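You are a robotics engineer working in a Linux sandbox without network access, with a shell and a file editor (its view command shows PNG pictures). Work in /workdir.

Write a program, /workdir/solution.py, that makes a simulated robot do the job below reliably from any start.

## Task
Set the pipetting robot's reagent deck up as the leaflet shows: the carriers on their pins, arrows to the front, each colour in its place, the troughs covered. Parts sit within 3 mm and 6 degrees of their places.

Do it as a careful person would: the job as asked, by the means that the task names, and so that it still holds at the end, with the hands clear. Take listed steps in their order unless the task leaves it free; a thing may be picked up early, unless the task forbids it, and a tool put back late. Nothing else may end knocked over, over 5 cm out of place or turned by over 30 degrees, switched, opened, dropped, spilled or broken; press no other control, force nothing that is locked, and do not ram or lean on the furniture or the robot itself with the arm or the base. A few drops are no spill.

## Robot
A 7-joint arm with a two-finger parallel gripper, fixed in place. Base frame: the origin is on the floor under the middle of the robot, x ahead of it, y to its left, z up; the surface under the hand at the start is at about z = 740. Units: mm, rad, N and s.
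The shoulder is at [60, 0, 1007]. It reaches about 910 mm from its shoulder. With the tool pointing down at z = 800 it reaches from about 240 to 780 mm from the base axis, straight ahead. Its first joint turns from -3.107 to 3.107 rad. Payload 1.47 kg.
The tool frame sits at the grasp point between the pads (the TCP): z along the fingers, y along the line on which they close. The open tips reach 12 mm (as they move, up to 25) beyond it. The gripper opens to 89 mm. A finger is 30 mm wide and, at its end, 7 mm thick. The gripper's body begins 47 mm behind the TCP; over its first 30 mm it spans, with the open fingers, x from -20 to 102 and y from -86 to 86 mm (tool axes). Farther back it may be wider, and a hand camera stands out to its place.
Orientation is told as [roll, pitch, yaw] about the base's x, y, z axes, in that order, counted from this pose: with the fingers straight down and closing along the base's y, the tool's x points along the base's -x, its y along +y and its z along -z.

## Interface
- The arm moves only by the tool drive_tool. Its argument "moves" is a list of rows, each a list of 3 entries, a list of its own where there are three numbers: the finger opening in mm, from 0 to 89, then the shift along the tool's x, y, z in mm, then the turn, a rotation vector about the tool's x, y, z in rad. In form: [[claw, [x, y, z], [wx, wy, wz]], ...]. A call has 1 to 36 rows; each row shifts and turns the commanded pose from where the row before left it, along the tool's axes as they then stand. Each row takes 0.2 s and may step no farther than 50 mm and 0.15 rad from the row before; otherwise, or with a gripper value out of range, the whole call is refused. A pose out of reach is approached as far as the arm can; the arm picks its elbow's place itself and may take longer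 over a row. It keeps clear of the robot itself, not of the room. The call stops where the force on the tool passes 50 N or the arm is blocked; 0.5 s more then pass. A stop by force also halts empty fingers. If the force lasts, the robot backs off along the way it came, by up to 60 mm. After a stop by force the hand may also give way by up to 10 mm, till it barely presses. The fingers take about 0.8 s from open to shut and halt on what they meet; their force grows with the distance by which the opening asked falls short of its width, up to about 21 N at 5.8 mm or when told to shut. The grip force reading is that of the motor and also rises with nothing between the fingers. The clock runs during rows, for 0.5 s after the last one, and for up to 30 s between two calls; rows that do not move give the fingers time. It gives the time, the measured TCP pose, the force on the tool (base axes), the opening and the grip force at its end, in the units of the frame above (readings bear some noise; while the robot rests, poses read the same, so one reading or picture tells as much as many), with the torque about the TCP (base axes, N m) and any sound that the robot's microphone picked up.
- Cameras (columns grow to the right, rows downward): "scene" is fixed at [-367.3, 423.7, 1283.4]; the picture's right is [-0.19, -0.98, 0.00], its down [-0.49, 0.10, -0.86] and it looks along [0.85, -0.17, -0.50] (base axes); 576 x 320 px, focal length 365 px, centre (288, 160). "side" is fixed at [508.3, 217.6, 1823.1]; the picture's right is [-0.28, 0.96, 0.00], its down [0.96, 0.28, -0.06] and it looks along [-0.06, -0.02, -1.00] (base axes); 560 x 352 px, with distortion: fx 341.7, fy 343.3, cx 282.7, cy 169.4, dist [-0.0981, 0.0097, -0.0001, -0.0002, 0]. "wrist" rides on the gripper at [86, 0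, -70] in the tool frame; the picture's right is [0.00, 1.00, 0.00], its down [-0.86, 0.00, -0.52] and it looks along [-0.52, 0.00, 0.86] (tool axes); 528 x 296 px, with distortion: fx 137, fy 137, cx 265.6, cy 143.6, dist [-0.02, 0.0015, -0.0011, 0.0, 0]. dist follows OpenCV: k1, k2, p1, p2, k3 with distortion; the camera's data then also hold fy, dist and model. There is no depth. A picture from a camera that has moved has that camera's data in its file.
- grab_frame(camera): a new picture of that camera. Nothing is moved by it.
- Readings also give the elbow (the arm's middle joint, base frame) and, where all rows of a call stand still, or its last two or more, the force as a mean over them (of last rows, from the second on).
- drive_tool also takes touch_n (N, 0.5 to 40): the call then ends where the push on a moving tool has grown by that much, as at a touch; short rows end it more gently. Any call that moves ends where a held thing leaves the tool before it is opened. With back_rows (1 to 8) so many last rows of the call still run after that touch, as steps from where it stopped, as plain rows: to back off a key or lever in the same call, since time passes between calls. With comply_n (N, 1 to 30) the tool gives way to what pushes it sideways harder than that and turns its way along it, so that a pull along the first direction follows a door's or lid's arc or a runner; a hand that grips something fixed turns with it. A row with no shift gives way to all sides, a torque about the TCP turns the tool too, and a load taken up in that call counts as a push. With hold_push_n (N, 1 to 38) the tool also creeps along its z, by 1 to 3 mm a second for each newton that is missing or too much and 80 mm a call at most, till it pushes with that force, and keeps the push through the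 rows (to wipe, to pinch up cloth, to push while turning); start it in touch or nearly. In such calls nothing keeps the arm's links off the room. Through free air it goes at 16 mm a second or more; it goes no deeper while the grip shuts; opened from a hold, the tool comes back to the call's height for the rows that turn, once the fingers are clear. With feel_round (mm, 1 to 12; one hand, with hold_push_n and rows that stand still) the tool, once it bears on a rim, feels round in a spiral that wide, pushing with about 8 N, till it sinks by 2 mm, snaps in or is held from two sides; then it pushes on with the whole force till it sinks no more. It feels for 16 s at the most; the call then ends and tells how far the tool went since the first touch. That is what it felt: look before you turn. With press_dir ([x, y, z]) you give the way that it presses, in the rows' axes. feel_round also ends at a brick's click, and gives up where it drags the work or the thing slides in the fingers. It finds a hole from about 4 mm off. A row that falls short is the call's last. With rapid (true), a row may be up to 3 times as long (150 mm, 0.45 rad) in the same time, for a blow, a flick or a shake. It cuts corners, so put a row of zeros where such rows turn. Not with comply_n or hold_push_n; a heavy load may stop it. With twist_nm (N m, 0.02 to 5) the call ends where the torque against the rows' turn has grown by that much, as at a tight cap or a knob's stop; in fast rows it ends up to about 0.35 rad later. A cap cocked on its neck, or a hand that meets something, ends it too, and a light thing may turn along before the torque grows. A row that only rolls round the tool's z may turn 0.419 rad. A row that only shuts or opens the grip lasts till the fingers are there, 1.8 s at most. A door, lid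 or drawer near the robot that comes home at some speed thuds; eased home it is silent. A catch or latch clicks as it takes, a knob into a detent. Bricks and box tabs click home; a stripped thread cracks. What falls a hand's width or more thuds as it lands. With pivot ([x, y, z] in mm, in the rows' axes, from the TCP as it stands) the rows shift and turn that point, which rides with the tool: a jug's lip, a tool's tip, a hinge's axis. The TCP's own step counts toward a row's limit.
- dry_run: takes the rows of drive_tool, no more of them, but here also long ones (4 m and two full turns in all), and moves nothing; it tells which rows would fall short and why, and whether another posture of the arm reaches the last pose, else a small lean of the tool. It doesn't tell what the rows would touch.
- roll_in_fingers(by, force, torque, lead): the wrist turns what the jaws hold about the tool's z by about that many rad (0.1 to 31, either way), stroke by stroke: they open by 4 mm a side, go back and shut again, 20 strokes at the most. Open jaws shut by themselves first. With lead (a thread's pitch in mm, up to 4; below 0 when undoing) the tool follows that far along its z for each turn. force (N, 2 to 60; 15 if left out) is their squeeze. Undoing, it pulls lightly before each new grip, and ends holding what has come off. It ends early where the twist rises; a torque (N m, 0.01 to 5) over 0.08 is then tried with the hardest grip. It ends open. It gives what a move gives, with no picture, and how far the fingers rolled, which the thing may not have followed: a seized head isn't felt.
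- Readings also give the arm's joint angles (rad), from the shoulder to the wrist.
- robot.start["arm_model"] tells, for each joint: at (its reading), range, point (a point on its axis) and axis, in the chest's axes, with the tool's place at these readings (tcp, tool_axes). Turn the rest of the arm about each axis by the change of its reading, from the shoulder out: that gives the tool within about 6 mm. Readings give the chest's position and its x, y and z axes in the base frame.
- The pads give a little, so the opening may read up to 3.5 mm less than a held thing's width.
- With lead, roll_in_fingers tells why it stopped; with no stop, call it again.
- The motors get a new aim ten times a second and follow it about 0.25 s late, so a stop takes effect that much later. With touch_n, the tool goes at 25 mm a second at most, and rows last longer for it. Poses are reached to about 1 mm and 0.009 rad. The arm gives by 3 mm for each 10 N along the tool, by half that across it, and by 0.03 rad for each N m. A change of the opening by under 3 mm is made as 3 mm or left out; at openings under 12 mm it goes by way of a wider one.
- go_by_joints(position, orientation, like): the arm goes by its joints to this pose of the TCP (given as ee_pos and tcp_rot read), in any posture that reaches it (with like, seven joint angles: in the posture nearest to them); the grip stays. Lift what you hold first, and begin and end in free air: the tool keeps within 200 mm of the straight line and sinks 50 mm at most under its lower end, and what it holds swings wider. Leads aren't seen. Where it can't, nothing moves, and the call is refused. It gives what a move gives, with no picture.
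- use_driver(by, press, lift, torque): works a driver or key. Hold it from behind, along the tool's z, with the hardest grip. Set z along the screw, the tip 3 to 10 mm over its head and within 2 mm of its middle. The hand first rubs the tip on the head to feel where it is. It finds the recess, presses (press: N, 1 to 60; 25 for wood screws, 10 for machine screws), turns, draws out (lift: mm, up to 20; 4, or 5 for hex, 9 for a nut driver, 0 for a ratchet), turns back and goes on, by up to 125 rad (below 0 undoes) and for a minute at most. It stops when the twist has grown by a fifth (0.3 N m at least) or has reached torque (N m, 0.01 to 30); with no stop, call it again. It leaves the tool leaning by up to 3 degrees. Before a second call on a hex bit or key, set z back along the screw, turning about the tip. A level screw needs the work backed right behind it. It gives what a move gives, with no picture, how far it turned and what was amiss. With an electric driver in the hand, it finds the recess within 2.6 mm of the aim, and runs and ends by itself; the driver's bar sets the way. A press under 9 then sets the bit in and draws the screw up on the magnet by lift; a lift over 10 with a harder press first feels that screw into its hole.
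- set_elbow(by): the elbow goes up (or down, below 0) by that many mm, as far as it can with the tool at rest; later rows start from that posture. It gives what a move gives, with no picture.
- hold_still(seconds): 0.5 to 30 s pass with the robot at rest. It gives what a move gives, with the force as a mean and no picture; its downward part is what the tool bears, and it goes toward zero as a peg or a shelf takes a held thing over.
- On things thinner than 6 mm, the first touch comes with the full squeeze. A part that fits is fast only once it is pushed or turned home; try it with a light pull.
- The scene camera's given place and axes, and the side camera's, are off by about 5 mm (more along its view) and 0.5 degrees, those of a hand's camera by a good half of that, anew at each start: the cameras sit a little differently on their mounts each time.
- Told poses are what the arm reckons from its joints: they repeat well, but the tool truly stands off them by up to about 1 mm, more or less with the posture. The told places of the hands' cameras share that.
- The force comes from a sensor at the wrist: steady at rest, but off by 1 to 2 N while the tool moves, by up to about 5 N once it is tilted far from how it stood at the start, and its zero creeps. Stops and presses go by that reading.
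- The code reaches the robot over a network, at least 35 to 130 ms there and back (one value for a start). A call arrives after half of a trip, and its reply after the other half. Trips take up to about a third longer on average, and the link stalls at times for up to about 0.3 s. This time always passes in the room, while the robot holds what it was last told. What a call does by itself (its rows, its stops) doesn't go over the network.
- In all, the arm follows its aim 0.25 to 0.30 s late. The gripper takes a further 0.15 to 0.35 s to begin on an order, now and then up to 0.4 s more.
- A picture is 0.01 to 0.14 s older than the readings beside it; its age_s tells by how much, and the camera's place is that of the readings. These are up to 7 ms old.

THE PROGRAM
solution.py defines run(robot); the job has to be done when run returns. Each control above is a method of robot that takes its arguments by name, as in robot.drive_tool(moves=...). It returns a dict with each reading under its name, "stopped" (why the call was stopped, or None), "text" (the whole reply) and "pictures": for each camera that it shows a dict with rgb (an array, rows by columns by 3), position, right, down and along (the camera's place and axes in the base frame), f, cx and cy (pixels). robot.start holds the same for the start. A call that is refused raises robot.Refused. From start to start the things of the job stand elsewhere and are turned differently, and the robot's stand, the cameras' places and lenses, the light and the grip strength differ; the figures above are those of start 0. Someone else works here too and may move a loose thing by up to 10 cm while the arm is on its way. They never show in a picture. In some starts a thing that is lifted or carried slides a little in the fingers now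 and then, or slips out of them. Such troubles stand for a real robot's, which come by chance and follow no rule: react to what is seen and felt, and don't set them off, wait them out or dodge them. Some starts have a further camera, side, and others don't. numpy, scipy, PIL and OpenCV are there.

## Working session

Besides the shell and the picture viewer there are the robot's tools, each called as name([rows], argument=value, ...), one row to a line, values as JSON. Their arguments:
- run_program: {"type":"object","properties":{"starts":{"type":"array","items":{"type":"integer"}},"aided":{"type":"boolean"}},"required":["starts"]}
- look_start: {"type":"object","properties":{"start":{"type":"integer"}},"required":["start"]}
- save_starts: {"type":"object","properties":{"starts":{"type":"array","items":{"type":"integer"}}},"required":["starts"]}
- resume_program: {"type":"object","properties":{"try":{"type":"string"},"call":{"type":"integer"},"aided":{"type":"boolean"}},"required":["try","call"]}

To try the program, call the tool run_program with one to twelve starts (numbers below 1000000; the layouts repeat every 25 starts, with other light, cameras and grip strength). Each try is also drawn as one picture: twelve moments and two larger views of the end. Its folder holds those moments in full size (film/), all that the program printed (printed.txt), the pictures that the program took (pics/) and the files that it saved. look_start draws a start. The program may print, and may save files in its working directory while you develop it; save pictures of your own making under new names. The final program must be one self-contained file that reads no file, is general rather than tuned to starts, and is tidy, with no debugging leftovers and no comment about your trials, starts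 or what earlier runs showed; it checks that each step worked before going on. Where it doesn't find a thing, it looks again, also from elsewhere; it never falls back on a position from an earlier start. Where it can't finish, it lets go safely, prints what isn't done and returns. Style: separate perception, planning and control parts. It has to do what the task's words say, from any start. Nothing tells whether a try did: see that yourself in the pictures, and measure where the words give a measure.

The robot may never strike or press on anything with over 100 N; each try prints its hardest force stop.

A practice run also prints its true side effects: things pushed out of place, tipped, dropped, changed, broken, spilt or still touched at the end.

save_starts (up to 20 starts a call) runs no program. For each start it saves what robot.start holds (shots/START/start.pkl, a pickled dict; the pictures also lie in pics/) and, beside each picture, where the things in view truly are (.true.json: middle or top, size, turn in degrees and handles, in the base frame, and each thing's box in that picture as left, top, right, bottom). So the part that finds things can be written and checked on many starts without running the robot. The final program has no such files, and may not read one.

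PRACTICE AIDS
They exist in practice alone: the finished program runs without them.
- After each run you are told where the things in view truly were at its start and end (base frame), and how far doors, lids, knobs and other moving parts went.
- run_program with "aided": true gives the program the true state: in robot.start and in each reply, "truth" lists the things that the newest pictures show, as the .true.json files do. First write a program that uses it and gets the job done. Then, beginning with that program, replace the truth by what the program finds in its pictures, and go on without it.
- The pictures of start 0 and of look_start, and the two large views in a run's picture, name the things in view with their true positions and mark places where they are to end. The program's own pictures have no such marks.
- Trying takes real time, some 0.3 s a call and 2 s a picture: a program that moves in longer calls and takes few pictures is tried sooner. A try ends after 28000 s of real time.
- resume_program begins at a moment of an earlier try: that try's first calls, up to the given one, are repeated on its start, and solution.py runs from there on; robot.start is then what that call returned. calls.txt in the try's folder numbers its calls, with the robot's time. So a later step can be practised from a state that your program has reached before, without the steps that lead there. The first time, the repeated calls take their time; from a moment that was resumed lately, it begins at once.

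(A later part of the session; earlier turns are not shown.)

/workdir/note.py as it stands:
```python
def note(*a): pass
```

```bash
cd /workdir && ls && wc -l src/* && cat build.sh && cat src/a_head* src/b_geom* src/c_kit*
```

```text
build.sh
c22.pkl
cal.pkl
col.pkl
col.py
dev.py
ds.py
dv.py
ed.py
exlib.py
k1.py
lf.py
lib.py
m1.py
m2.py
meas.py
note.py
o1.txt
o2.txt
p1.py
pics
q1.py
q2.py
q3.py
r1.py
r2.py
rl.py
runs
shots
solution.py
src
start0
t1.py
t2.py
t3.py
t4.py
t5.py
t6.py
t7.py
t8.py
t9.py
tab.py
v
x1.py
   18 src/a_head.py
  124 src/b_geom.py
  242 src/c_kit.py
   85 src/d_body.py
  478 src/e_perception.py
  297 src/f_planning.py
   71 src/g_control.py
  306 src/h_job.py
 1621 total
#!/bin/bash
# ./build.sh [extra dev file] -> solution.py ; ./build.sh lib -> lib.py
cd /workdir
if [ "$1" = lib ]; then cat src/*.py note.py > lib.py; else cat src/*.py $1 > solution.py; fi
"""Set up the pipetting robot's reagent deck as its leaflet shows.

The hand camera is calibrated on the deck plate and surveys the bench.  Then each
part in turn is looked at closely, gripped, measured again in the fingers, lowered
into its place under force watch and checked.  A part that lies on its side, upside
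down or at the edge of reach is first set down on a free spot and gripped anew.

Sections: geometry, the kit, the robot's body, perception, planning, control, the job.
Units are mm, rad and N.  Poses are 4 x 4 matrices in the robot's base frame.
"""
import itertools
from dataclasses import dataclass
from functools import cache, cached_property

import cv2
import numpy as np
from scipy.spatial.transform import Rotation


# ======================================================================== geometry

X, Y, Z = np.eye(3)


def pose(place=(0, 0, 0), turn=(0, 0, 0)):
    """The pose with this origin and this rotation (a vector or a matrix)."""
    turn = np.asarray(turn, float)
    out = np.eye(4)
    out[:3, :3] = turn if turn.ndim == 2 else cv2.Rodrigues(turn)[0]
    out[:3, 3] = place
    return out


def poses(places, turns):
    """A stack of poses from rows of origins and rotation matrices."""
    out = np.tile(np.eye(4), (len(turns), 1, 1))
    out[:, :3, :3], out[:, :3, 3] = turns, places
    return out


def matrices(vectors):
    return Rotation.from_rotvec(vectors).as_matrix()


def spin(vector):
    return pose(turn=vector)


def inverse(T):
    return pose(-T[:3, :3].T @ T[:3, 3], T[:3, :3].T)


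def carry(T, points):
    """Points of a frame as they lie outside it; a stack of poses gives a stack of results."""
    points = np.asarray(points, float)
    origin = T[..., :3, 3] if points.ndim == 1 or T.ndim == 2 else T[:, None, :3, 3]
    return points @ np.swapaxes(T[..., :3, :3], -1, -2) + origin


def shifted(T, by):
    return pose(by) @ T


def turn_between(A, B):
    """The rotation vector, in the base's axes, that turns pose A into pose B."""
    return Rotation.from_matrix(B[:3, :3] @ A[:3, :3].T).as_rotvec()


def blend(A, B, share):
    turn = spin(share * turn_between(A, B))[:3, :3]
    return pose(A[:3, 3] + share * (B[:3, 3] - A[:3, 3]), turn @ A[:3, :3])


def norm(vectors):
    return np.linalg.norm(vectors, axis=-1)


def unit(vectors):
    return vectors / (norm(vectors)[..., None] + 1e-12)


def distance(A, B):
    return norm(A[:3, 3] - B[:3, 3])


def wrap(angle):
    return (angle + np.pi) % (2 * np.pi) - np.pi


def tilt(T):
    """The angle between a pose's z axis and the vertical."""
    return np.arccos(np.clip(T[2, 2], -1, 1))


class Solid:
    """A box, or a cylinder about its own z, with the given half sizes."""

    def __init__(self, frame, half, is_round=False):
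        self.frame, self.half, self.is_round = frame, np.asarray(half, float), is_round
        self.radius = norm(self.half)

    @classmethod
    def between(cls, xs, ys, zs, is_round=False):
        spans = np.array([xs, ys, zs], float)
        return cls(pose(spans.mean(1)), abs(spans[:, 1] - spans[:, 0]) / 2, is_round)

    def moved(self, T):
        return Solid(T @ self.frame, self.half, self.is_round)

    def local(self, points):
        return (points - self.frame[:3, 3]) @ self.frame[:3, :3]

    def gap(self, points):
        """The signed distance of points from the surface."""
        q = abs(self.local(points))
        if self.is_round:
            q = np.stack([norm(q[..., :2]), q[..., 2]], -1) - self.half[1:]
        else:
            q = q - self.half
        return norm(np.maximum(q, 0)) + np.minimum(q.max(-1), 0)

    def crossing(self, starts, ends, margin=0.0):
        """At which share of the way each line enters the solid, grown by the margin; inf if never."""
        start, half = self.local(starts), self.half + margin
        ray = self.local(ends) - start + 1e-9
        low, high = (-half - start) / ray, (half - start) / ray
        enter, leave = np.minimum(low, high).max(-1), np.maximum(low, high).min(-1)
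        if self.is_round:
            a, b, c = ((u[..., :2] * v[..., :2]).sum(-1) for u, v in ((ray, ray), (ray, start), (start, start)))
            root = np.sqrt(np.maximum(b * b - a * (c - half[0] ** 2), 0))
            enter, leave = np.maximum(enter, (-b - root) / a), np.minimum(leave, (-b + root) / a)
        return np.where((enter < leave) & (leave > 0), enter, np.inf)

    def surface(self, step):
        """Points that cover the surface, about a step apart."""
        ticks = [np.linspace(-1, 1, int(np.ceil(2 * h / step)) + 1) for h in self.half]
        grid = np.stack(np.meshgrid(*ticks), -1).reshape(-1, 3)
        grid = grid[abs(grid).max(1) == 1]
        if self.is_round:
            grid[:, :2] = unit(grid[:, :2]) * abs(grid[:, :2]).max(1, keepdims=True)
        return carry(self.frame, grid * self.half)



# ========================================================================= the kit

TABLE = 740.0                        # the bench top in the base frame
BOARD, PLATE = 8.0, 22.5             # the tops of the kit's board and deck plate above the bench
LANES, PIN = (-82, 0, 82), 76.5      # the pins stand at these x, and at y = -PIN and +PIN
CARRIER, POCKET = 20.0, 15.0         # a carrier's height and the depth of its pockets


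def outline(width, length=None, corner=0.0, at=(0, 0)):
    """An anticlockwise rectangle with rounded corners; without a length, a circle."""
    if length is None:
        length, corner = width, width / 2
    angles = (np.arange(24 if corner else 4) + 0.5) * np.pi / (12 if corner else 2)
    out = np.stack([np.cos(angles), np.sin(angles)], 1)
    return at + np.sign(out) * (np.array([width, length]) / 2 - corner) + 1.004 * corner * out


def at_height(points, z):
    return np.column_stack([points, np.broadcast_to(z, len(points))])


def between(low, high, step):
    """The middles of equal stretches, each about a step long."""
    count = max(1, round((high - low) / step))
    return low + (np.arange(count) + 0.5) * (high - low) / count


def walk(polygon, step):
    """Evenly spaced points round a polygon, and its direction at each."""
    sides = np.roll(polygon, -1, 0) - polygon
    ends = np.cumsum(norm(sides))
    way = between(0, ends[-1], min(step, ends[-1] / 6))
    side = np.searchsorted(ends, way)
    along = unit(sides[side])
    return polygon[side] + sides[side] - (ends[side] - way)[:, None] * along, along


def is_within(polygon, points):
    contour = polygon.astype(np.float32)
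    return np.array([cv2.pointPolygonTest(contour, tuple(p[:2]), False) > 0 for p in points], bool)


class Shape:
    """A thing's solids, visible edges and coloured skin.  Its origin is the middle of its foot.

    An edge row holds a point, a direction and the normals of the two faces that meet there.
    A skin row holds a point and a normal.
    """

    def __init__(self, step):
        self.step, self.solids, self.skin = step, [], {}
        self.edges = np.zeros((0, 4, 3))

    def add_edges(self, *columns):
        self.edges = np.vstack([self.edges, np.stack(np.broadcast_arrays(*columns), 1)])

    def add_skin(self, colour, points, normals):
        rows = np.stack(np.broadcast_arrays(points, normals), 1)
        self.skin[colour] = np.vstack([self.skin.get(colour, rows[:0]), rows])

    def prism(self, polygon, bottom, top, colour, rims=(-1, 1)):
        """Add an upright prism; rims names its visible ends, -1 below and 1 above."""
        (x0, y0), (x1, y1) = polygon.min(0), polygon.max(0)
        is_round = len(polygon) > 4 and np.ptp(norm(polygon - polygon.mean(0))) < 0.01
        self.solids.append(Solid.between((x0, x1), (y0, y1), (bottom, top), is_round))
        points, along = walk(polygon, self.step)
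        along = at_height(along, 0)
        grid = np.array(list(itertools.product(between(x0, x1, self.step), between(y0, y1, self.step))))
        for colour_below, rows in self.skin.items():
            self.skin[colour_below] = rows[~(is_within(polygon, rows[:, 0]) & (rows[:, 0, 2] == bottom))]
        for side in rims:
            z = top if side > 0 else bottom
            self.add_edges(at_height(points, z), along, side * Z, np.cross(along, Z))
            self.add_skin(colour, at_height(grid[is_within(polygon, grid)], z), side * Z)
        walls = np.cross(at_height(unit(np.roll(polygon, -1, 0) - polygon), 0), Z)
        for z in between(bottom, top, self.step):
            self.add_edges(at_height(polygon, z), Z, walls, np.roll(walls, 1, 0))
            self.add_skin(colour, at_height(points, z), np.cross(along, Z))
        return self

    def mark(self, polygon, z, side=1, colour=None):
        """Draw an outline on an upper or lower face: a hole's rim or a printed sign."""
        points, along = walk(polygon, self.step)
        self.add_edges(at_height(points, z), at_height(along, 0), side * Z, side * Z)
        for name, rows in self.skin.items():
            self.skin[name] = rows[~(is_within(polygon, rows[:, 0]) & (rows[:, 0, 2] == z))]
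        if colour:
            self.add_skin(colour, at_height([polygon.mean(0)], z), side * Z)
        return self

    def moved(self, T):
        out = Shape(self.step)
        out.solids = [solid.moved(T) for solid in self.solids]
        out.edges = self.edges @ T[:3, :3].T
        out.edges[:, 0] += T[:3, 3]
        for colour, rows in self.skin.items():
            out.add_skin(colour, carry(T, rows[:, 0]), rows[:, 1] @ T[:3, :3].T)
        return out

    @cached_property
    def holds(self):
        """The solids by which the thing may be gripped."""
        return self.solids[:1]

    @cached_property
    def hull(self):
        return np.vstack([solid.surface(self.step) for solid in self.solids])

    @cached_property
    def corners(self):
        """Few points that still tell where the shape touches the ground."""
        return np.vstack([solid.surface(max(12, self.size.max() / 8)) for solid in self.solids])

    @cached_property
    def size(self):
        return np.ptp(self.hull, axis=0)

    @cached_property
    def middle(self):
        return self.hull.min(0) + self.size / 2


def carrier_shape(width, colour, ink, pockets):
    shape = Shape(6).prism(outline(width, 174, 4), 0, CARRIER, colour)
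    for y, bore in ((-PIN, 6.7), (PIN, 9.7)):
        shape.mark(outline(bore, at=(0, y)), CARRIER).mark(outline(bore, at=(0, y)), 0, -1)
    for x in (-11, 11):
        shape.mark(np.array([(x - 4.5, -75.3), (x, -84), (x + 4.5, -75.3)]), CARRIER, colour=ink)
    for pocket in pockets:
        shape.mark(pocket, CARRIER)
    return shape


def trough_shape(colour):
    return Shape(5).prism(outline(28, 58), 0, 40, colour).mark(outline(22, 52), 40)


def lid_shape():
    shape = Shape(4).prism(outline(21, 51), 0, 7, "orange", rims=(-1,))
    shape.prism(outline(28, 58), 7, 10, "orange").prism(outline(12, 26), 10, 23, "orange", rims=(1,))
    shape.holds = shape.solids[1:]
    return shape


def vial_shape(colour):
    shape = Shape(4).prism(outline(14.4), 0, 2, colour, rims=(-1,))
    shape.prism(outline(16), 2, 23, colour, rims=()).prism(outline(16.2), 23, 33, "white")
    shape.prism(outline(16), 33, 47, colour, rims=()).prism(outline(17.6), 47, 59, colour, rims=(1,))
    shape.holds = [Solid.between((-8.8, 8.8), (-8.8, 8.8), (2, 59), True)]
    return shape


def rack_shape():
    shape = Shape(5).prism(outline(44, 58), 0, 36, "purple").mark(outline(36, 54), 36)
    shape.edges = Shape(5).prism(outline(44, 58), 0, 36, "purple").edges
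    shape.solids.append(Solid.between((-17, 17), (-26, 26), (36, 46)))
    return shape


def cup_shape():
    return Shape(5).prism(outline(38), 0, 54, "grey").mark(outline(33.2), 54)


def deck_shape(with_board):
    """The deck plate with its pins and the storage rack beside it; y runs toward the back."""
    shape = Shape(12)
    if with_board:
        shape.prism(outline(820, 270, at=(0, -15)), 0, BOARD, "board", rims=(1,))
    shape.prism(outline(250, 200), BOARD, PLATE - 0.5, "plate", rims=(1,))
    shape.prism(outline(170, 34, 4, at=(249, -110)), BOARD, 24, "white", rims=(1,))
    for x in (181.5, 226.5, 271.5, 316.5):
        shape.mark(outline(17, at=(x, -110)), 24)
    shape.solids += [Solid.between((x - 4, x + 4), (y - 4, y + 4), (BOARD, 35), True)
                     for x in LANES for y in (-PIN, PIN)]
    return shape


def leaflet_shape():
    """A sheet that leans back on a strut; the origin is the middle of its lower edge."""
    shape = Shape(10).prism(outline(420, 297, at=(0, 148.5)), -2, 0, "white", rims=(1,))
    shape = shape.moved(pose((0, 0, 2), X * np.radians(62)))
    shape.solids += [Solid.between((-210, 210), (0, 193), (0, 3))]
    return shape


UPRIGHT, UPSIDE_DOWN = np.eye(4), spin(Y * np.pi)
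ON_SIDE, ON_END = [spin(Y * np.pi / 2), spin(-Y * np.pi / 2)], [spin(X * np.pi / 2), spin(-X * np.pi / 2)]


@dataclass(eq=False)
class Part:
    """A loose part, and its place: on the deck or on the part that bears it."""
    name: str
    shape: Shape
    colour: str
    seat: tuple                     # where its foot belongs, in the frame of what bears it
    bearer: "Part" = None
    symmetry: int = 2               # how many turns about its z axis look alike; 0 if round
    pose: np.ndarray = None         # where it was last seen or put
    is_seated: bool = False

    @property
    def can_be_seated(self):
        return self.bearer is None or self.bearer.is_seated

    @property
    def middle(self):
        return carry(self.pose, self.shape.middle)

    @property
    def stances(self):
        """The ways in which it can lie on a level top."""
        if self.symmetry == 0:
            return [UPRIGHT, UPSIDE_DOWN, ON_END[0]]
        return [UPRIGHT, UPSIDE_DOWN] + ON_SIDE[::self.symmetry] + ON_END[::self.symmetry]

    @property
    def solids(self):
        return [solid.moved(self.pose) for solid in self.shape.solids]


def leaflet_steps():
    """The parts in the order of the leaflet's steps, each with its place."""
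    floor = CARRIER - POCKET
    troughs = {"white": -35, "brown": 35}
    vials = {"red": -54, "yellow": -18, "green": 18, "blue": 54}
    rack_y, cup_y = -34, 40
    kinds = [("trough carrier", 40, "black", "white", [outline(29.3, 59.3, at=(0, y)) for y in troughs.values()]),
             ("vial carrier", 34, "white", "ink", [outline(17, at=(0, y)) for y in vials.values()]),
             ("tip carrier", 56, "teal", "white", [outline(45.3, 59.3, at=(0, rack_y)), outline(39, at=(0, cup_y))])]
    carriers = [Part(name, carrier_shape(width, colour, ink, pockets), colour, (x, 0, PLATE), None, 1)
                for x, (name, width, colour, ink, pockets) in zip(LANES, kinds)]
    troughs = [Part(f"{colour} trough", trough_shape(colour), colour, (0, y, floor), carriers[0])
               for colour, y in troughs.items()]
    lids = [Part(f"lid of the {trough.name}", lid_shape(), "orange", (0, 0, 33), trough) for trough in troughs]
    vials = [Part(f"{colour} vial", vial_shape(colour), colour, (0, y, floor), carriers[1], 0)
             for colour, y in vials.items()]
    return carriers + troughs + lids + vials + [
        Part("used tip cup", cup_shape(), "grey", (0, cup_y, floor), carriers[2], 0),
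        Part("tip rack", rack_shape(), "purple", (0, rack_y, floor), carriers[2])]
```

```bash
cd /workdir && cat src/d_body* src/e_perception*
```

```text
# ================================================================ the robot's body

FULL_OPENING = 89.0
FINGERS_DOWN = np.diag([-1.0, 1.0, -1.0])


def tip_reach(opening):
    """How far the fingertips stand out beyond the TCP; they swing on 55 mm links."""
    return np.sqrt(55.0 ** 2 - (opening / 2 - 9) ** 2) - 30


def finger_solids(opening):
    face, tip = opening / 2, tip_reach(opening)
    links = [(15.5, 0, 7.5, tip - 7, tip), (15.5, 0, 14.3, tip - 38, tip - 7),
             (15.5, 2, 23, tip - 52, tip - 38), (11, 0, 42, -95, tip - 50)]
    return [Solid.between((-x, x), (side * (face + y0), side * (face + y1)), (z0, z1))
            for side in (-1, 1) for x, y0, y1, z0, z1 in links]


HAND_SOLIDS = [Solid.between((-22, 22), (-53, 53), (-77, -45)),
               Solid.between((-60, 38), (-53, 53), (-150, -77)),
               Solid.between((-46, 46), (-46, 46), (-380, -150), True)]
CAMERA_SOLIDS = [Solid.between((72, 120), (-16, 16), (-106, -58)),
                 Solid.between((38, 80), (-8, 8), (-132, -80))]


def tool_pose(place, heading, lean=0.0):
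    """Fingers down with the camera toward the heading, then leant about the closing line.

    A lean above zero brings the fingertips toward the camera's side.
    """
    return pose(place, (spin(Z * (heading + np.pi)) @ pose(turn=FINGERS_DOWN) @ spin(Y * lean))[:3, :3])


class Kinematics:
    """The arm in its plain posture: elbow up, in the plane of shoulder and wrist."""

    FREE, SPARE = [0, 1, 3, 4, 5, 6], np.array([0.1] * 6 + [0.2])

    def __init__(self, start):
        model = start["arm_model"]
        chest = pose(start["chest position"], np.transpose(start["chest axes"]))
        self.at, self.limits = np.array(model["at"]), np.array(model["range"])
        self.points = carry(chest, model["point"])
        self.axes = unit(np.array(model["axis"]) @ chest[:3, :3].T)
        self.tool = chest @ pose(model["tcp"], np.transpose(model["tool_axes"]))
        self.shoulder = self.points[0]

    def forward(self, joints):
        """Tool poses, and the joints' points and axes, for rows of joint angles."""
        T = np.tile(np.eye(4), (len(joints), 1, 1))
        points, axes = [], []
        for point, axis, angle in zip(self.points, self.axes, (joints - self.at).T):
            points.append(T[:, :3, :3] @ point + T[:, :3, 3])
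            axes.append(T[:, :3, :3] @ axis)
            link = np.tile(np.eye(4), (len(joints), 1, 1))
            link[:, :3, :3] = Rotation.from_rotvec(angle[:, None] * axis).as_matrix()
            link[:, :3, 3] = point - link[:, :3, :3] @ point
            T = T @ link
        return T @ self.tool, np.stack(points, 1), np.stack(axes, 1)

    def solve(self, goals):
        """Joint angles for tool poses, and whether each is reached with room to spare."""
        goals = np.asarray(goals)
        wrist = goals[:, :3, 3] - 250 * goals[:, :3, 2] - self.shoulder
        bearing = np.arctan2(wrist[:, 1], wrist[:, 0])
        closing = np.arctan2(-goals[:, 0, 1], goals[:, 1, 1])
        joints = np.tile([0, 0.1, 0, 2.0, 0, 1.1, 0], (len(goals), 1))
        joints[:, 0], joints[:, 6] = bearing, wrap(bearing - closing - np.pi)
        for _ in range(25):
            T, points, axes = self.forward(joints)
            turn = Rotation.from_matrix(goals[:, :3, :3] @ T[:, :3, :3].transpose(0, 2, 1))
            miss = np.hstack([(goals - T)[:, :3, 3] / 300, turn.as_rotvec()])
            if abs(miss).max() < 1e-3:
                break
            slope = np.dstack([np.cross(axes, T[:, None, :3, 3] - points) / 300, axes])[:, self.FREE]
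            step = np.linalg.solve(slope @ slope.transpose(0, 2, 1) + 2e-3 * np.eye(6),
                                   slope @ miss[..., None])[..., 0]
            joints[:, self.FREE] += step / np.maximum(1, abs(step).max(1, keepdims=True) / 0.5)
        joints[:, 6] = wrap(joints[:, 6])
        inside = (joints > self.limits[:, 0] + self.SPARE) & (joints < self.limits[:, 1] - self.SPARE)
        bent = joints[:, 3] > 0.65
        return joints, (abs(miss).max(1) < 5e-3) & inside.all(1) & bent



# ====================================================================== perception

# Red less green and blue less green as shares of the sum, how far they spread, and the range
# of the brightness's logarithm, all with the deck plate as white.
COLOURS = {
    "black": (0, 0.01, 0.04, -3, -0.75), "ink": (0, -0.01, 0.06, -3, -0.15),
    "grey": (0, 0.005, 0.035, -1.3, -0.1), "plate": (0, 0, 0.06, -0.3, 0.35),
    "white": (0.015, -0.02, 0.035, -0.5, 2), "board": (-0.06, 0.08, 0.055, -1, -0.1),
    "teal": (-0.2, 0.01, 0.08, -1.6, 0.1), "orange": (0.26, -0.135, 0.075, -0.9, 1),
    "brown": (0.15, -0.085, 0.065, -2, -0.45), "red": (0.35, -0.015, 0.09, -1.5, 1),
    "yellow": (0.08, -0.26, 0.11, -1.3, 1), "green": (-0.24, -0.16, 0.11, -1.6, 1),
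    "blue": (-0.1, 0.22, 0.08, -1.5, 1), "purple": (0.08, 0.2, 0.08, -1.4, 1)}


class View:
    """A picture of the hand camera, freed of distortion, with the maps drawn from it."""

    def __init__(self, picture, tool, opening):
        self.f, self.centre = picture["f"], np.array([picture["cx"], picture["cy"]]) - 0.5
        square = np.array([[self.f, 0, self.centre[0]], [0, self.f, self.centre[1]], [0, 0, 1]])
        lens = square.copy()
        lens[1, 1] = picture.get("fy", self.f)
        self.size = np.array(picture["rgb"].shape[1::-1])
        grid = cv2.initUndistortRectifyMap(lens, np.array(picture.get("dist", [0.0] * 5)), None, square,
                                           tuple(self.size), cv2.CV_32FC1)
        self.rgb = cv2.remap(picture["rgb"].astype(np.float32), *grid, cv2.INTER_CUBIC,
                             borderMode=cv2.BORDER_REPLICATE)
        axes = Rotation.from_matrix(np.transpose([picture["right"], picture["down"], picture["along"]]))
        self.told = pose(picture["position"], axes.as_matrix())
        self.tool, self.opening = tool, opening
        self.hand = [solid.moved(tool) for solid in finger_solids(opening) + HAND_SOLIDS[:1]]
        self.correct(np.eye(4), np.full(3, np.percentile(self.rgb, 85)))

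    def correct(self, mount, white):
        """Take on the camera's true place on its mount and its white balance."""
        self.frame, self.white, self.maps = self.told @ mount, white, {}
        self.eye, self.inward = self.frame[:3, 3], inverse(self.frame)
        return self

    def pixels(self, points):
        """Project points given in the camera's frame; tell which fall into the picture."""
        depth = points[..., 2:]
        uv = self.f * points[..., :2] / np.maximum(depth, 1) + self.centre
        return uv, (depth[..., 0] > 10) & ((uv > 3) & (uv < self.size - 4)).all(-1)

    def sees(self, points, solids=()):
        """Which points are in the picture and hidden neither by the hand nor by the solids."""
        seen = self.pixels(carry(self.inward, points))[1]
        for group, margin in ((self.hand, 0.5), (solids, -0.4)):
            for solid in group:
                seen[seen] = solid.crossing(self.eye, points[seen], margin) >= 1
        return seen

    @cached_property
    def is_open(self):
        """The pixels that the hand does not cover."""
        mask = np.ones(self.size[::-1], np.uint8)
        for solid in self.hand:
            uv = self.pixels(carry(inverse(self.told), solid.surface(100)))[0]
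            cv2.fillConvexPoly(mask, cv2.convexHull(uv.round().astype(np.int32)), 0)
        return cv2.erode(mask, np.ones((5, 5))) > 0

    def rays(self, uv):
        return at_height((uv - self.centre) / self.f, 1) @ self.frame[:3, :3].T

    def evidence(self, colour, blur):
        """How well each pixel fits a colour; for None, its edge strength along the doubled angle."""
        if (colour, blur) not in self.maps:
            if blur:
                spread = cv2.GaussianBlur(self.evidence(colour, 0), (0, 0), blur)
                if colour is None:
                    spread *= (0.4 + blur) / np.maximum(1, (0.4 + blur) * norm(spread))[..., None]
                self.maps[colour, blur] = spread
            else:
                self.maps[colour, blur] = self._colour_map(*COLOURS[colour]) if colour else self._edge_map()
        return self.maps[colour, blur]

    def _colour_map(self, red, blue, spread, darkest, brightest):
        r, g, b = cv2.split(np.maximum(cv2.GaussianBlur(self.rgb, (0, 0), 0.7), 0) / self.white)
        total = r + g + b + 0.15
        off = (((r - g) / total - red) ** 2 + ((b - g) / total - blue) ** 2) / spread ** 2
        light = np.log(total / 3)
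        off += ((light - np.clip(light, darkest, brightest)) / 0.15) ** 2
        return (1 / (1 + off ** 2)).astype(np.float32)

    def _edge_map(self):
        smooth = cv2.GaussianBlur(self.rgb, (0, 0), 0.9)
        across, down = (cv2.Sobel(smooth, -1, *order) / 4 for order in ((1, 0), (0, 1)))
        xx, yy, xy = ((a * b).sum(-1) for a, b in ((across, across), (down, down), (across, down)))
        scale = cv2.dilate(xx + yy, np.ones((3, 3))) + self.faint(smooth.mean(-1)) ** 2
        return (np.dstack([xx - yy, 2 * xy]) / scale[..., None]).astype(np.float32)

    def faint(self, brightness):
        """The contrast at which an edge counts by half."""
        return 0.06 * brightness + 0.03 * self.white.mean()

    def sample(self, uv):
        uv = uv.astype(np.float32)
        return cv2.remap(self.rgb, uv[..., 0], uv[..., 1], cv2.INTER_LINEAR, borderMode=cv2.BORDER_REPLICATE)


def facing(points, normals, eyes):
    """The cosine between each face's normal and the way to each eye."""
    squares = (eyes ** 2).sum(-1)[..., None] - 2 * eyes @ points.T + (points ** 2).sum(1)
    return (eyes @ normals.T - (points * normals).sum(1)) / np.sqrt(squares + 1)


def showing(edges, eyes):
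    """Which edges show from each eye: marks and creases on faces toward it, smooth edges in outline."""
    first, second = (facing(edges[:, 0], edges[:, i], eyes) for i in (2, 3))
    bend = (edges[:, 2] * edges[:, 3]).sum(1)
    return np.where((bend > 0.7) & (bend < 0.999), first * second < 0,
                    np.maximum(first, second) > np.where(bend > 0.7, 0.4, 0.15))


def trace(shape, T, view, reach, solids):
    """Look across a shape's edges for the picture's edges, up to reach pixels away.

    Gives the edge points and their gradients (pixels a mm) in the camera's frame,
    how far off the picture's edge lies from each, and how distinct that is (0 to 1).
    """
    edges = shape.edges[showing(shape.edges, carry(inverse(T), view.eye))]
    edges = edges[view.sees(carry(T, edges[:, 0]), [s.moved(T) for s in shape.solids] + solids)]
    points, along = carry(view.inward @ T, edges[:, 0]), edges[:, 1] @ (view.inward @ T)[:3, :3].T
    if not len(points):
        return points, points, np.zeros(0), np.zeros(0)
    plane = np.cross(points, along)
    plane /= norm(plane[:, :2])[:, None] + 1e-9
    normal, steps = plane[:, None, :2], np.arange(-reach - 1, reach + 1.01, 0.25)
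    line = view.pixels(points)[0][:, None] + steps[:, None] * normal
    profile = np.mean([view.sample(line + k * normal[..., ::-1] * [1, -1]) for k in (-1, 0, 1)], axis=0)
    rise, steps = norm(profile[:, 6:] - profile[:, :-6]), steps[4:-4]
    before, here, after = rise[:, :-2], rise[:, 1:-1], rise[:, 2:]
    peaks = here * ((here >= before) & (here > after))
    best = np.arange(len(points)), np.argmax(peaks * np.exp(-0.6 * (steps / reach) ** 2), 1)
    bend = np.minimum(before - 2 * here + after, -1e-6)
    offset = steps[best[1]] + np.clip(0.125 * ((before - after) / bend)[best], -0.25, 0.25)
    faint = view.faint(profile.mean((1, 2)))
    return points, plane * view.f / points[:, 2:], offset, peaks[best] ** 2 / (peaks[best] ** 2 + faint ** 2)


def fit(shape, start, views, slack, solids=(), reaches=(4, 3, 2, 1.5), axes=np.eye(3), mount=None):
    """Move a shape's pose until its edges lie on those of the pictures.

    slack tells how far the pose is expected to be off, along and about the given axes.
    Given a mount, the camera's place on it is fitted too, and comes back with the pose.
    """
    slack = np.r_[slack, np.repeat([3, 0.006], 3) * (mount is not None)] + 1e-6
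    T, middle, change = start, carry(start, shape.middle), np.zeros(12)
    for reach in reaches:
        rows, offsets, weights = [], [], []
        for view in views:
            points, slope, offset, weight = trace(shape, T, view, reach, list(solids))
            lever, outward = (carry(view.frame, points) - middle) @ axes, slope @ view.inward[:3, :3] @ axes
            rows.append(np.hstack([outward, np.cross(lever, outward), -slope, -np.cross(points, slope)]))
            offsets.append(offset)
            weights.append(weight)
        rows, offsets, weights = np.vstack(rows), np.concatenate(offsets), np.concatenate(weights)
        step = np.zeros(12)
        for scale in reach * np.array([1, 0.5, 0.3, 0.3]):
            pull = rows.T * (weights / (1 + ((offsets - rows @ step) / scale) ** 2))
            step = np.linalg.solve(pull @ rows + np.diag(slack ** -2), pull @ offsets - change / slack ** 2)
        change += step
        T = pose(middle + axes @ change[:3], axes @ change[3:6]) @ shifted(start, -middle)
        if mount is not None:
            for view in views:
                view.correct(mount @ pose(change[6:9], change[9:]), view.white)
    return T if mount is None else (T, mount @ pose(change[6:9], change[9:]))


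def matches(shape, guesses, views, blur, thin=1, solids=None):
    """How well each of many poses fits the pictures: in colour and in edges, both 0 to 1,
    and how many edges it shows.  Lengthwise and crosswise edges must both be there.
    """
    edges = shape.edges[np.random.default_rng(0).permutation(len(shape.edges))[::thin]]
    lengthwise = abs(edges[:, 1, shape.size.argmax()]) > 0.99
    layers = [(1, None, edges[lengthwise]), (2, None, edges[~lengthwise])]
    layers += [(0, colour, rows[::thin * (1 + len(rows) // 150)]) for colour, rows in shape.skin.items()]
    sums, counts, shown = np.zeros((3, 3, len(guesses)))
    for view in views:
        frames = view.inward @ guesses
        eyes = -np.einsum("nji,nj->ni", frames[:, :3, :3], frames[:, :3, 3])
        weight = np.minimum(1, 200 / norm(eyes - shape.middle)) ** 3
        for group, colour, rows in layers:
            guess, row = np.nonzero(facing(rows[:, 0], rows[:, 1], eyes) > 0.25 if colour else showing(rows, eyes))
            points = carry(frames, rows[:, 0])[guess, row]
            uv, seen = view.pixels(points)
            column, line = np.rint(uv * seen[:, None]).astype(int).T
            seen &= view.is_open[line, column] if solids is None else view.sees(carry(view.frame, points), solids)
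            value = view.evidence(colour, blur)[line, column]
            if not colour:
                along = np.einsum("nij,nj->ni", frames[guess, :3, :3], rows[row, 1])
                x, y = unit(along[:, :2] - points[:, :2] * (along[:, 2:] / points[:, 2:])).T
                value = value[:, 0] * (y * y - x * x) - value[:, 1] * 2 * x * y
< truncated lines 282-294 >
...n colour * (edge + 0.05) * np.sqrt(shown)


def settle(shape, guesses, ground):
    """Lower or lift poses until the shape rests on the ground."""
    corners = carry(guesses, shape.corners)
    guesses[:, 2, 3] += (ground(corners) - corners[..., 2]).max(1)
    return guesses


def propose(shape, colour, stances, views, ground, region, count, rng):
    """Poses that lay a level edge of the shape along an edge, near its colour, in a picture."""
    rays, weights = [], []
    for view in views:
        edge = view.evidence(None, 1)
        strength = norm(edge)
        is_ridge = (strength > 0.4) & (strength > 0.85 * cv2.dilate(strength, np.ones((3, 3))))
        weight = (is_ridge & view.is_open) * view.evidence(colour, 2)
        line, column = np.nonzero(weight > 0.05)
        angle = np.arctan2(edge[line, column, 1], edge[line, column, 0]) / 2
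        uv = np.stack([column, line], 1)
        ray, beside = view.rays(uv), view.rays(uv + np.stack([-np.sin(angle), np.cos(angle)], 1))
        way = (TABLE + 25 - view.eye[2]) / np.minimum(ray[:, 2], -1e-3)
        keep = region(view.eye + way[:, None] * ray)
        rays.append(np.stack(np.broadcast_arrays(view.eye, ray, np.cross(ray, beside)), 1)[keep])
        weights.append((weight[line, column] / np.maximum(way, 200))[keep])
    rays, weights = np.vstack(rays), np.concatenate(weights).astype(float)
    if not len(rays):
        return np.zeros((0, 4, 4))
    guesses = []
    for stance in stances:
        lying = shape.moved(stance)
        level = lying.edges[(abs(lying.edges[:, 1, 2]) < 0.01) & (lying.edges[:, 2:, 2].max(1) > 0.4)]
        share = count // 2 if stance is stances[0] else count // (2 * len(stances) - 2)
        eye, ray, plane = rays[rng.choice(len(rays), share, p=weights / weights.sum())].transpose(1, 0, 2)
        point, along = level[rng.integers(len(level), size=share), :2].transpose(1, 0, 2)
        yaw = np.arctan2(plane[:, 0], -plane[:, 1]) - np.arctan2(along[:, 1], along[:, 0])
        turns = matrices(np.outer(yaw + np.pi * rng.integers(2, size=share), Z))
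        origin = eye + ray * (TABLE + 25 - eye[:, 2:]) / ray[:, 2:]
        for _ in range(2):
            height = ground(origin) + point[:, 2] - lying.hull[:, 2].min()
            origin = eye + ray * ((height - eye[:, 2]) / ray[:, 2])[:, None] - np.einsum("nij,nj->ni", turns, point)
        guesses.append(poses(origin, turns) @ stance)
    guesses = np.vstack(guesses)
    return settle(shape, guesses[region(carry(guesses, shape.middle))], ground)


def leaders(spots, scores, count):
    """Pick the best, but with a handicap for each better one that lies near."""
    best = np.argsort(-scores)[:600]
    rivals = np.tril(norm(spots[best, None] - spots[best]) < 30, -1).sum(1)
    return best[np.argsort(-scores[best] / (1 + rivals / count) ** 2)[:count]]


def search(shape, colour, stances, views, ground, region, count, rng):
    """The few poses within a region that match the pictures best, by breeding good guesses."""
    guesses = propose(shape, colour, stances, views, ground, region, count, rng)
    if not len(guesses):
        return []
    lever, stretch = shape.size.max() / 2, np.clip(shape.size / 60, 0.7, 3)
    scores = rate(shape, guesses, views, 2.5, 3)
    for keep, scatter, blur, thin in ((80, 6, 2.5, 3), (40, 4, 2.5, 3), (24, 3, 1.5, 2), (12, 2, 1, 2), (8, 1.2, 1, 1)):
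        guesses = guesses[leaders(carry(guesses, shape.middle), scores, keep)]
        brood = np.repeat(guesses, 24, 0)
        noise = rng.normal(size=(len(brood), 6)) * scatter * (np.arange(len(brood)) % 24 > 0)[:, None]
        noise[:, 3:5] *= 2 * (len(stances) > 1) * (rng.random((len(brood), 1)) < 0.3)
        middles = carry(brood, shape.middle) + np.einsum("nij,nj->ni", brood[:, :3, :3], noise[:, :3] * stretch)
        brood = poses(middles, matrices(noise[:, 3:] / lever) @ brood[:, :3, :3]) @ pose(-shape.middle)
        brood = settle(shape, brood, ground)
        scores = rate(shape, brood, views, blur, thin).reshape(-1, 24)
        guesses, scores = brood[scores.argmax(1) + 24 * np.arange(len(scores))], scores.max(1)
    return list(guesses[np.argsort(-scores)])


class Relief:
    """A map of heights over the bench in 1 mm cells, laid along the deck's axes."""

    CORNER, CELLS = np.array([-750, -450]), np.array([1500, 1000])

    def __init__(self, deck, heights=None):
        self.deck = deck
        self.heights = np.full(self.CELLS, deck[2, 3], np.float32) if heights is None else heights

    def cells(self, points):
        spots = (points[..., :2] - self.deck[:2, 3]) @ self.deck[:2, :2] - self.CORNER
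        return np.clip(np.rint(spots).astype(int), 0, self.CELLS - 1)

    def __call__(self, points):
        cells = self.cells(points)
        return self.heights[cells[..., 0], cells[..., 1]]

    def plus(self, solids):
        heights = self.heights.copy()
        for solid in solids:
            cells = self.cells(Solid(solid.frame, solid.half).surface(1e4))
            (x0, y0), (x1, y1) = cells.min(0), cells.max(0) + 1
            floor = carry(self.deck, at_height(np.mgrid[x0:x1, y0:y1].reshape(2, -1).T + self.CORNER, 0))
            top = floor[:, 2] + 500 * (1 - solid.crossing(floor + 500 * Z, floor))
            heights[x0:x1, y0:y1] = np.maximum(heights[x0:x1, y0:y1], top.reshape(x1 - x0, -1))
        return Relief(self.deck, heights)

    def widened(self, by):
        """The map with everything on it grown sideways, or shrunk if by is below zero."""
        disc = cv2.getStructuringElement(cv2.MORPH_ELLIPSE, (2 * abs(by) + 1,) * 2)
        return Relief(self.deck, (cv2.dilate if by > 0 else cv2.erode)(self.heights, disc))


def level(part, T):
    """The nearest pose in which the part lies flat, and the angle that it is off that."""
    ups = [stance[2, :3] for stance in [UPRIGHT, UPSIDE_DOWN] + ON_SIDE + ON_END]
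    if part.symmetry == 0:
        ups[2:] = [unit(T[2, :3] * [1, 1, 0])]
    up = T[:3, :3] @ max(ups, key=lambda up: up @ T[2, :3])
    middle, angle = carry(T, part.shape.middle), np.arccos(min(1, up[2]))
    return pose(middle, unit(np.cross(up, Z)) * angle) @ shifted(T, -middle), angle


def refine(part, T, views, solids, reaches=(4, 3, 2, 1.5)):
    """Fit a part's pose; one that comes out nearly level is taken to be level."""
    T = fit(part.shape, T, views, [5, 5, 5, 0.15, 0.15, 0.15 * bool(part.symmetry)], solids, reaches, T[:3, :3])
    flat, angle = level(part, T)
    if angle * part.shape.size.max() < 3.5:
        T = fit(part.shape, flat, views, [5, 5, 5, 0, 0, 0.1 * (part.symmetry > 0 or abs(flat[2, 2]) < 0.5)], solids, (1.5, 1.5))
    return T


class Bench:
    """What is known of the bench: the deck, the leaflet, the parts and the camera's errors."""

    def __init__(self):
        self.parts, self.rng = leaflet_steps(), np.random.default_rng(0)
        self.board, self.plate, self.sheet = deck_shape(True), deck_shape(False), leaflet_shape()
        self.deck = self.leaflet = self.white = self.floor = self.wide_floors = None
        self.mount = np.eye(4)

    def view(self, picture, tool, opening):
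        view = View(picture, tool, opening)
        return view if self.white is None else view.correct(self.mount, self.white)

    def loose_solids(self, without=None):
        solids = [] if self.leaflet is None else [solid.moved(self.leaflet) for solid in self.sheet.solids]
        return solids + [solid for part in self.parts if part is not without and part.pose is not None
                         for solid in part.solids]

    def solids(self, without=None):
        return [solid.moved(self.deck) for solid in self.board.solids] + self.loose_solids(without)

    def floor_within(self, margin):
        """The highest point of the bench and the deck within the margin of each spot."""
        if margin not in self.wide_floors:
            self.wide_floors[margin] = self.floor.widened(margin)
        return self.wide_floors[margin]

    def _lay_deck(self, deck):
        self.deck, self.wide_floors = deck, {}
        self.floor = Relief(deck).plus([solid.moved(deck) for solid in self.board.solids])

    def goal(self, part):
        return (self.deck if part.bearer is None else part.bearer.pose) @ pose(part.seat)

    def is_home(self, part, T):
        """Whether a part with this pose sits in its place."""
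        off = inverse(self.goal(part)) @ T
        turn = abs(wrap(np.arctan2(off[1, 0], off[0, 0]) * part.symmetry)) / max(1, part.symmetry)
        note('miss', part, off)
        return norm(off[:2, 3]) < 4 and abs(off[2, 3]) < 2.3 and max(tilt(off), turn) < min(0.09, 5 / part.shape.size.max())

    def _find_standing(self, shape, colour, views, table, region):
        """The pose of a large thing that stands upright on the bench, or None."""
        found = search(shape, colour, [UPRIGHT], views, lambda p: np.full(p.shape[:-1], table), region, 4000, self.rng)
        if not found:
            return None
        found = np.array([fit(shape, T, views, [20, 20, 0, 0, 0, 0.1], reaches=(6, 4, 3, 2)) for T in found[:4]])
        colour, edge, shown = matches(shape, found, views, 1)
        best = np.argmax(colour * edge)
        note('standing', colour, edge, shown)
        return found[best] if colour[best] > 0.35 and edge[best] > 0.3 and shown[best] > 40 else None

    def find_deck(self, views):
        deck = self._find_standing(self.board, "plate", views, TABLE, lambda p: norm(p[..., :2]) < 900)
        if deck is not None:
            self._lay_deck(deck)
        return deck is not None

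    def find_leaflet(self, views):
        behind = lambda points: carry(inverse(self.deck), points)[..., 1] > 120
        self.leaflet = self._find_standing(self.sheet, "white", views, self.deck[2, 3], behind)
        return self.leaflet is not None

    def calibrate(self, views):
        """Fit the camera's mount and white balance to views of the deck plate from several sides."""
        deck, self.mount = fit(self.plate, self.deck, views, [10, 10, 1, 0.005, 0.005, 0.03],
                               reaches=(8, 6, 4, 3, 2, 1.5, 1.5), mount=np.eye(4))
        self._lay_deck(pose(deck[:3, 3], Z * np.arctan2(deck[1, 0], deck[0, 0])))
        skin = self.plate.skin["plate"]
        points = carry(self.deck, skin[skin[:, 1, 2] > 0.9, 0])
        samples = [view.sample(view.pixels(carry(view.inward, points))[0][None])[0, view.sees(points)] for view in views]
        self.white = np.median(np.vstack(samples), axis=0)
        for view in views:
            view.correct(self.mount, self.white)
        return self.shows(self.plate, self.deck, views, [])

    @staticmethod
    def shows(shape, T, views, solids):
        """Whether the pictures bear out that the shape has this pose."""
        colour, edge, shown = matches(shape, T[None], views, 0.7, 1, [s.moved(T) for s in shape.solids] + solids)
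        note('shows', colour, edge, shown)
        return colour[0] > 0.4 and edge[0] > 0.25 and shown[0] > 12

    def find(self, part, views, near=None, radius=0.0, effort=1):
        """Search for a part near a point, or all over the bench, and note its pose if it is found."""
        def region(points):
            x, y, _ = np.moveaxis(carry(inverse(self.deck), points), -1, 0)
            inside = (abs(x) < 580) & (y > -230) & (y < 400)
            return inside if near is None else inside & (norm((points - near)[..., :2]) < radius)

        def merit(T):
            return rate(part.shape, T[None], views, 0.7, 1, [s.moved(T) for s in part.shape.solids] + solids)[0]

        solids, ground = self.solids(part), self.floor.plus(self.loose_solids(part)).widened(-2)
        found = search(part.shape, part.colour, part.stances, views, ground, region, 3000 * effort, self.rng)[:3]
        found += [] if part.pose is None else [part.pose]
        best = max((refine(part, T, views, solids) for T in found), key=merit, default=None)
        if best is not None and part.symmetry == 1:
            best = max(best, refine(part, best @ spin(Z * np.pi), views, solids), key=merit)
        if near is not None and part.can_be_seated and region(self.goal(part)[:3, 3]):
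            home = fit(part.shape, self.goal(part), views, [0.6, 0.6, 0.1, 0, 0, 0.01], solids, (2.5, 1.5))
            note('home', part, home, best, merit)
            best = home if best is None or merit(home) > 0.85 * merit(best) else best
        note('find', part, best, views)
        if best is None or not self.shows(part.shape, best, views, solids):
            return False
        part.pose = best
        return True

    def confirm(self, part, views):
        """A part's pose refitted from where it was last seen; None if it does not show there."""
        solids = self.solids(part)
        T = refine(part, part.pose, views, solids, (3, 2, 1.5))
        note('confirm', part, T, views)
        return T if self.shows(part.shape, T, views, solids) else None

    def is_in_sight(self, part, view):
        points = carry(part.pose, part.shape.corners)
        return norm(points.mean(0) - view.eye) < 300 and view.sees(points, self.solids(part)).mean() > 0.7

    def in_hand(self, part, expected, view):
        """The pose of a held part, which can only have slid or turned along the pads; None if unseen.

        Edges right beside the dark pads are left out, since shade blurs them.
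        """
        shape, tool = part.shape, view.tool
        pads = [solid.moved(tool) for solid in finger_solids(view.opening - 3)]
        slides = np.array(list(itertools.product(range(-12, 13, 3), range(-4, 21, 2), np.arange(-8, 9) * 0.06)))
        pivot = tool @ pose((0, 0, 12))
        guesses = pivot @ poses(slides[:, [0, 0, 1]] * [1, 0, 1], matrices(np.outer(slides[:, 2], Y))) @ inverse(pivot) @ expected
        odds = 1 / (1 + 0.01 * abs(slides[:, 0]) + 0.2 * abs(slides[:, 2]))
        best = np.argsort(-odds * rate(shape, guesses, [view], 1.2, 1, pads))[:6]
        fitted = [fit(shape, expected, [view], [0.25, 0.1, 0.25, 0.002, 0.003, 0.002], pads, (2.5, 1.5), tool[:3, :3])]
        fitted += [fit(shape, T, [view], [0.4, 0.1, 1, 0.002, 0.02, 0.002], pads, (3, 2, 1.5), tool[:3, :3]) for T in guesses[best]]
        scores = [rate(shape, T[None], [view], 0.7, 1, [s.moved(T) for s in shape.solids] + pads)[0] for T in fitted]
        T = fitted[np.argmax(scores * np.r_[1.12, odds[best]])]
        note('in hand', part, T, [view], expected, np.array(scores))
        return T if self.shows(shape, T, [view], pads) else None

    def seat_as_seen(self, part, view, held):
        """A part's place as it shows in a picture from just above it."""
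        shape, T = (self.plate, self.deck) if part.bearer is None else (part.bearer.shape, part.bearer.pose)
        solids = [s.moved(held) for s in part.shape.solids] + self.loose_solids(part.bearer)
        return fit(shape, T, [view], [0.6, 0.6, 0, 0, 0, 0.5 / shape.size.max()], solids, (2, 1.5, 1.5)) @ pose(part.seat)
```

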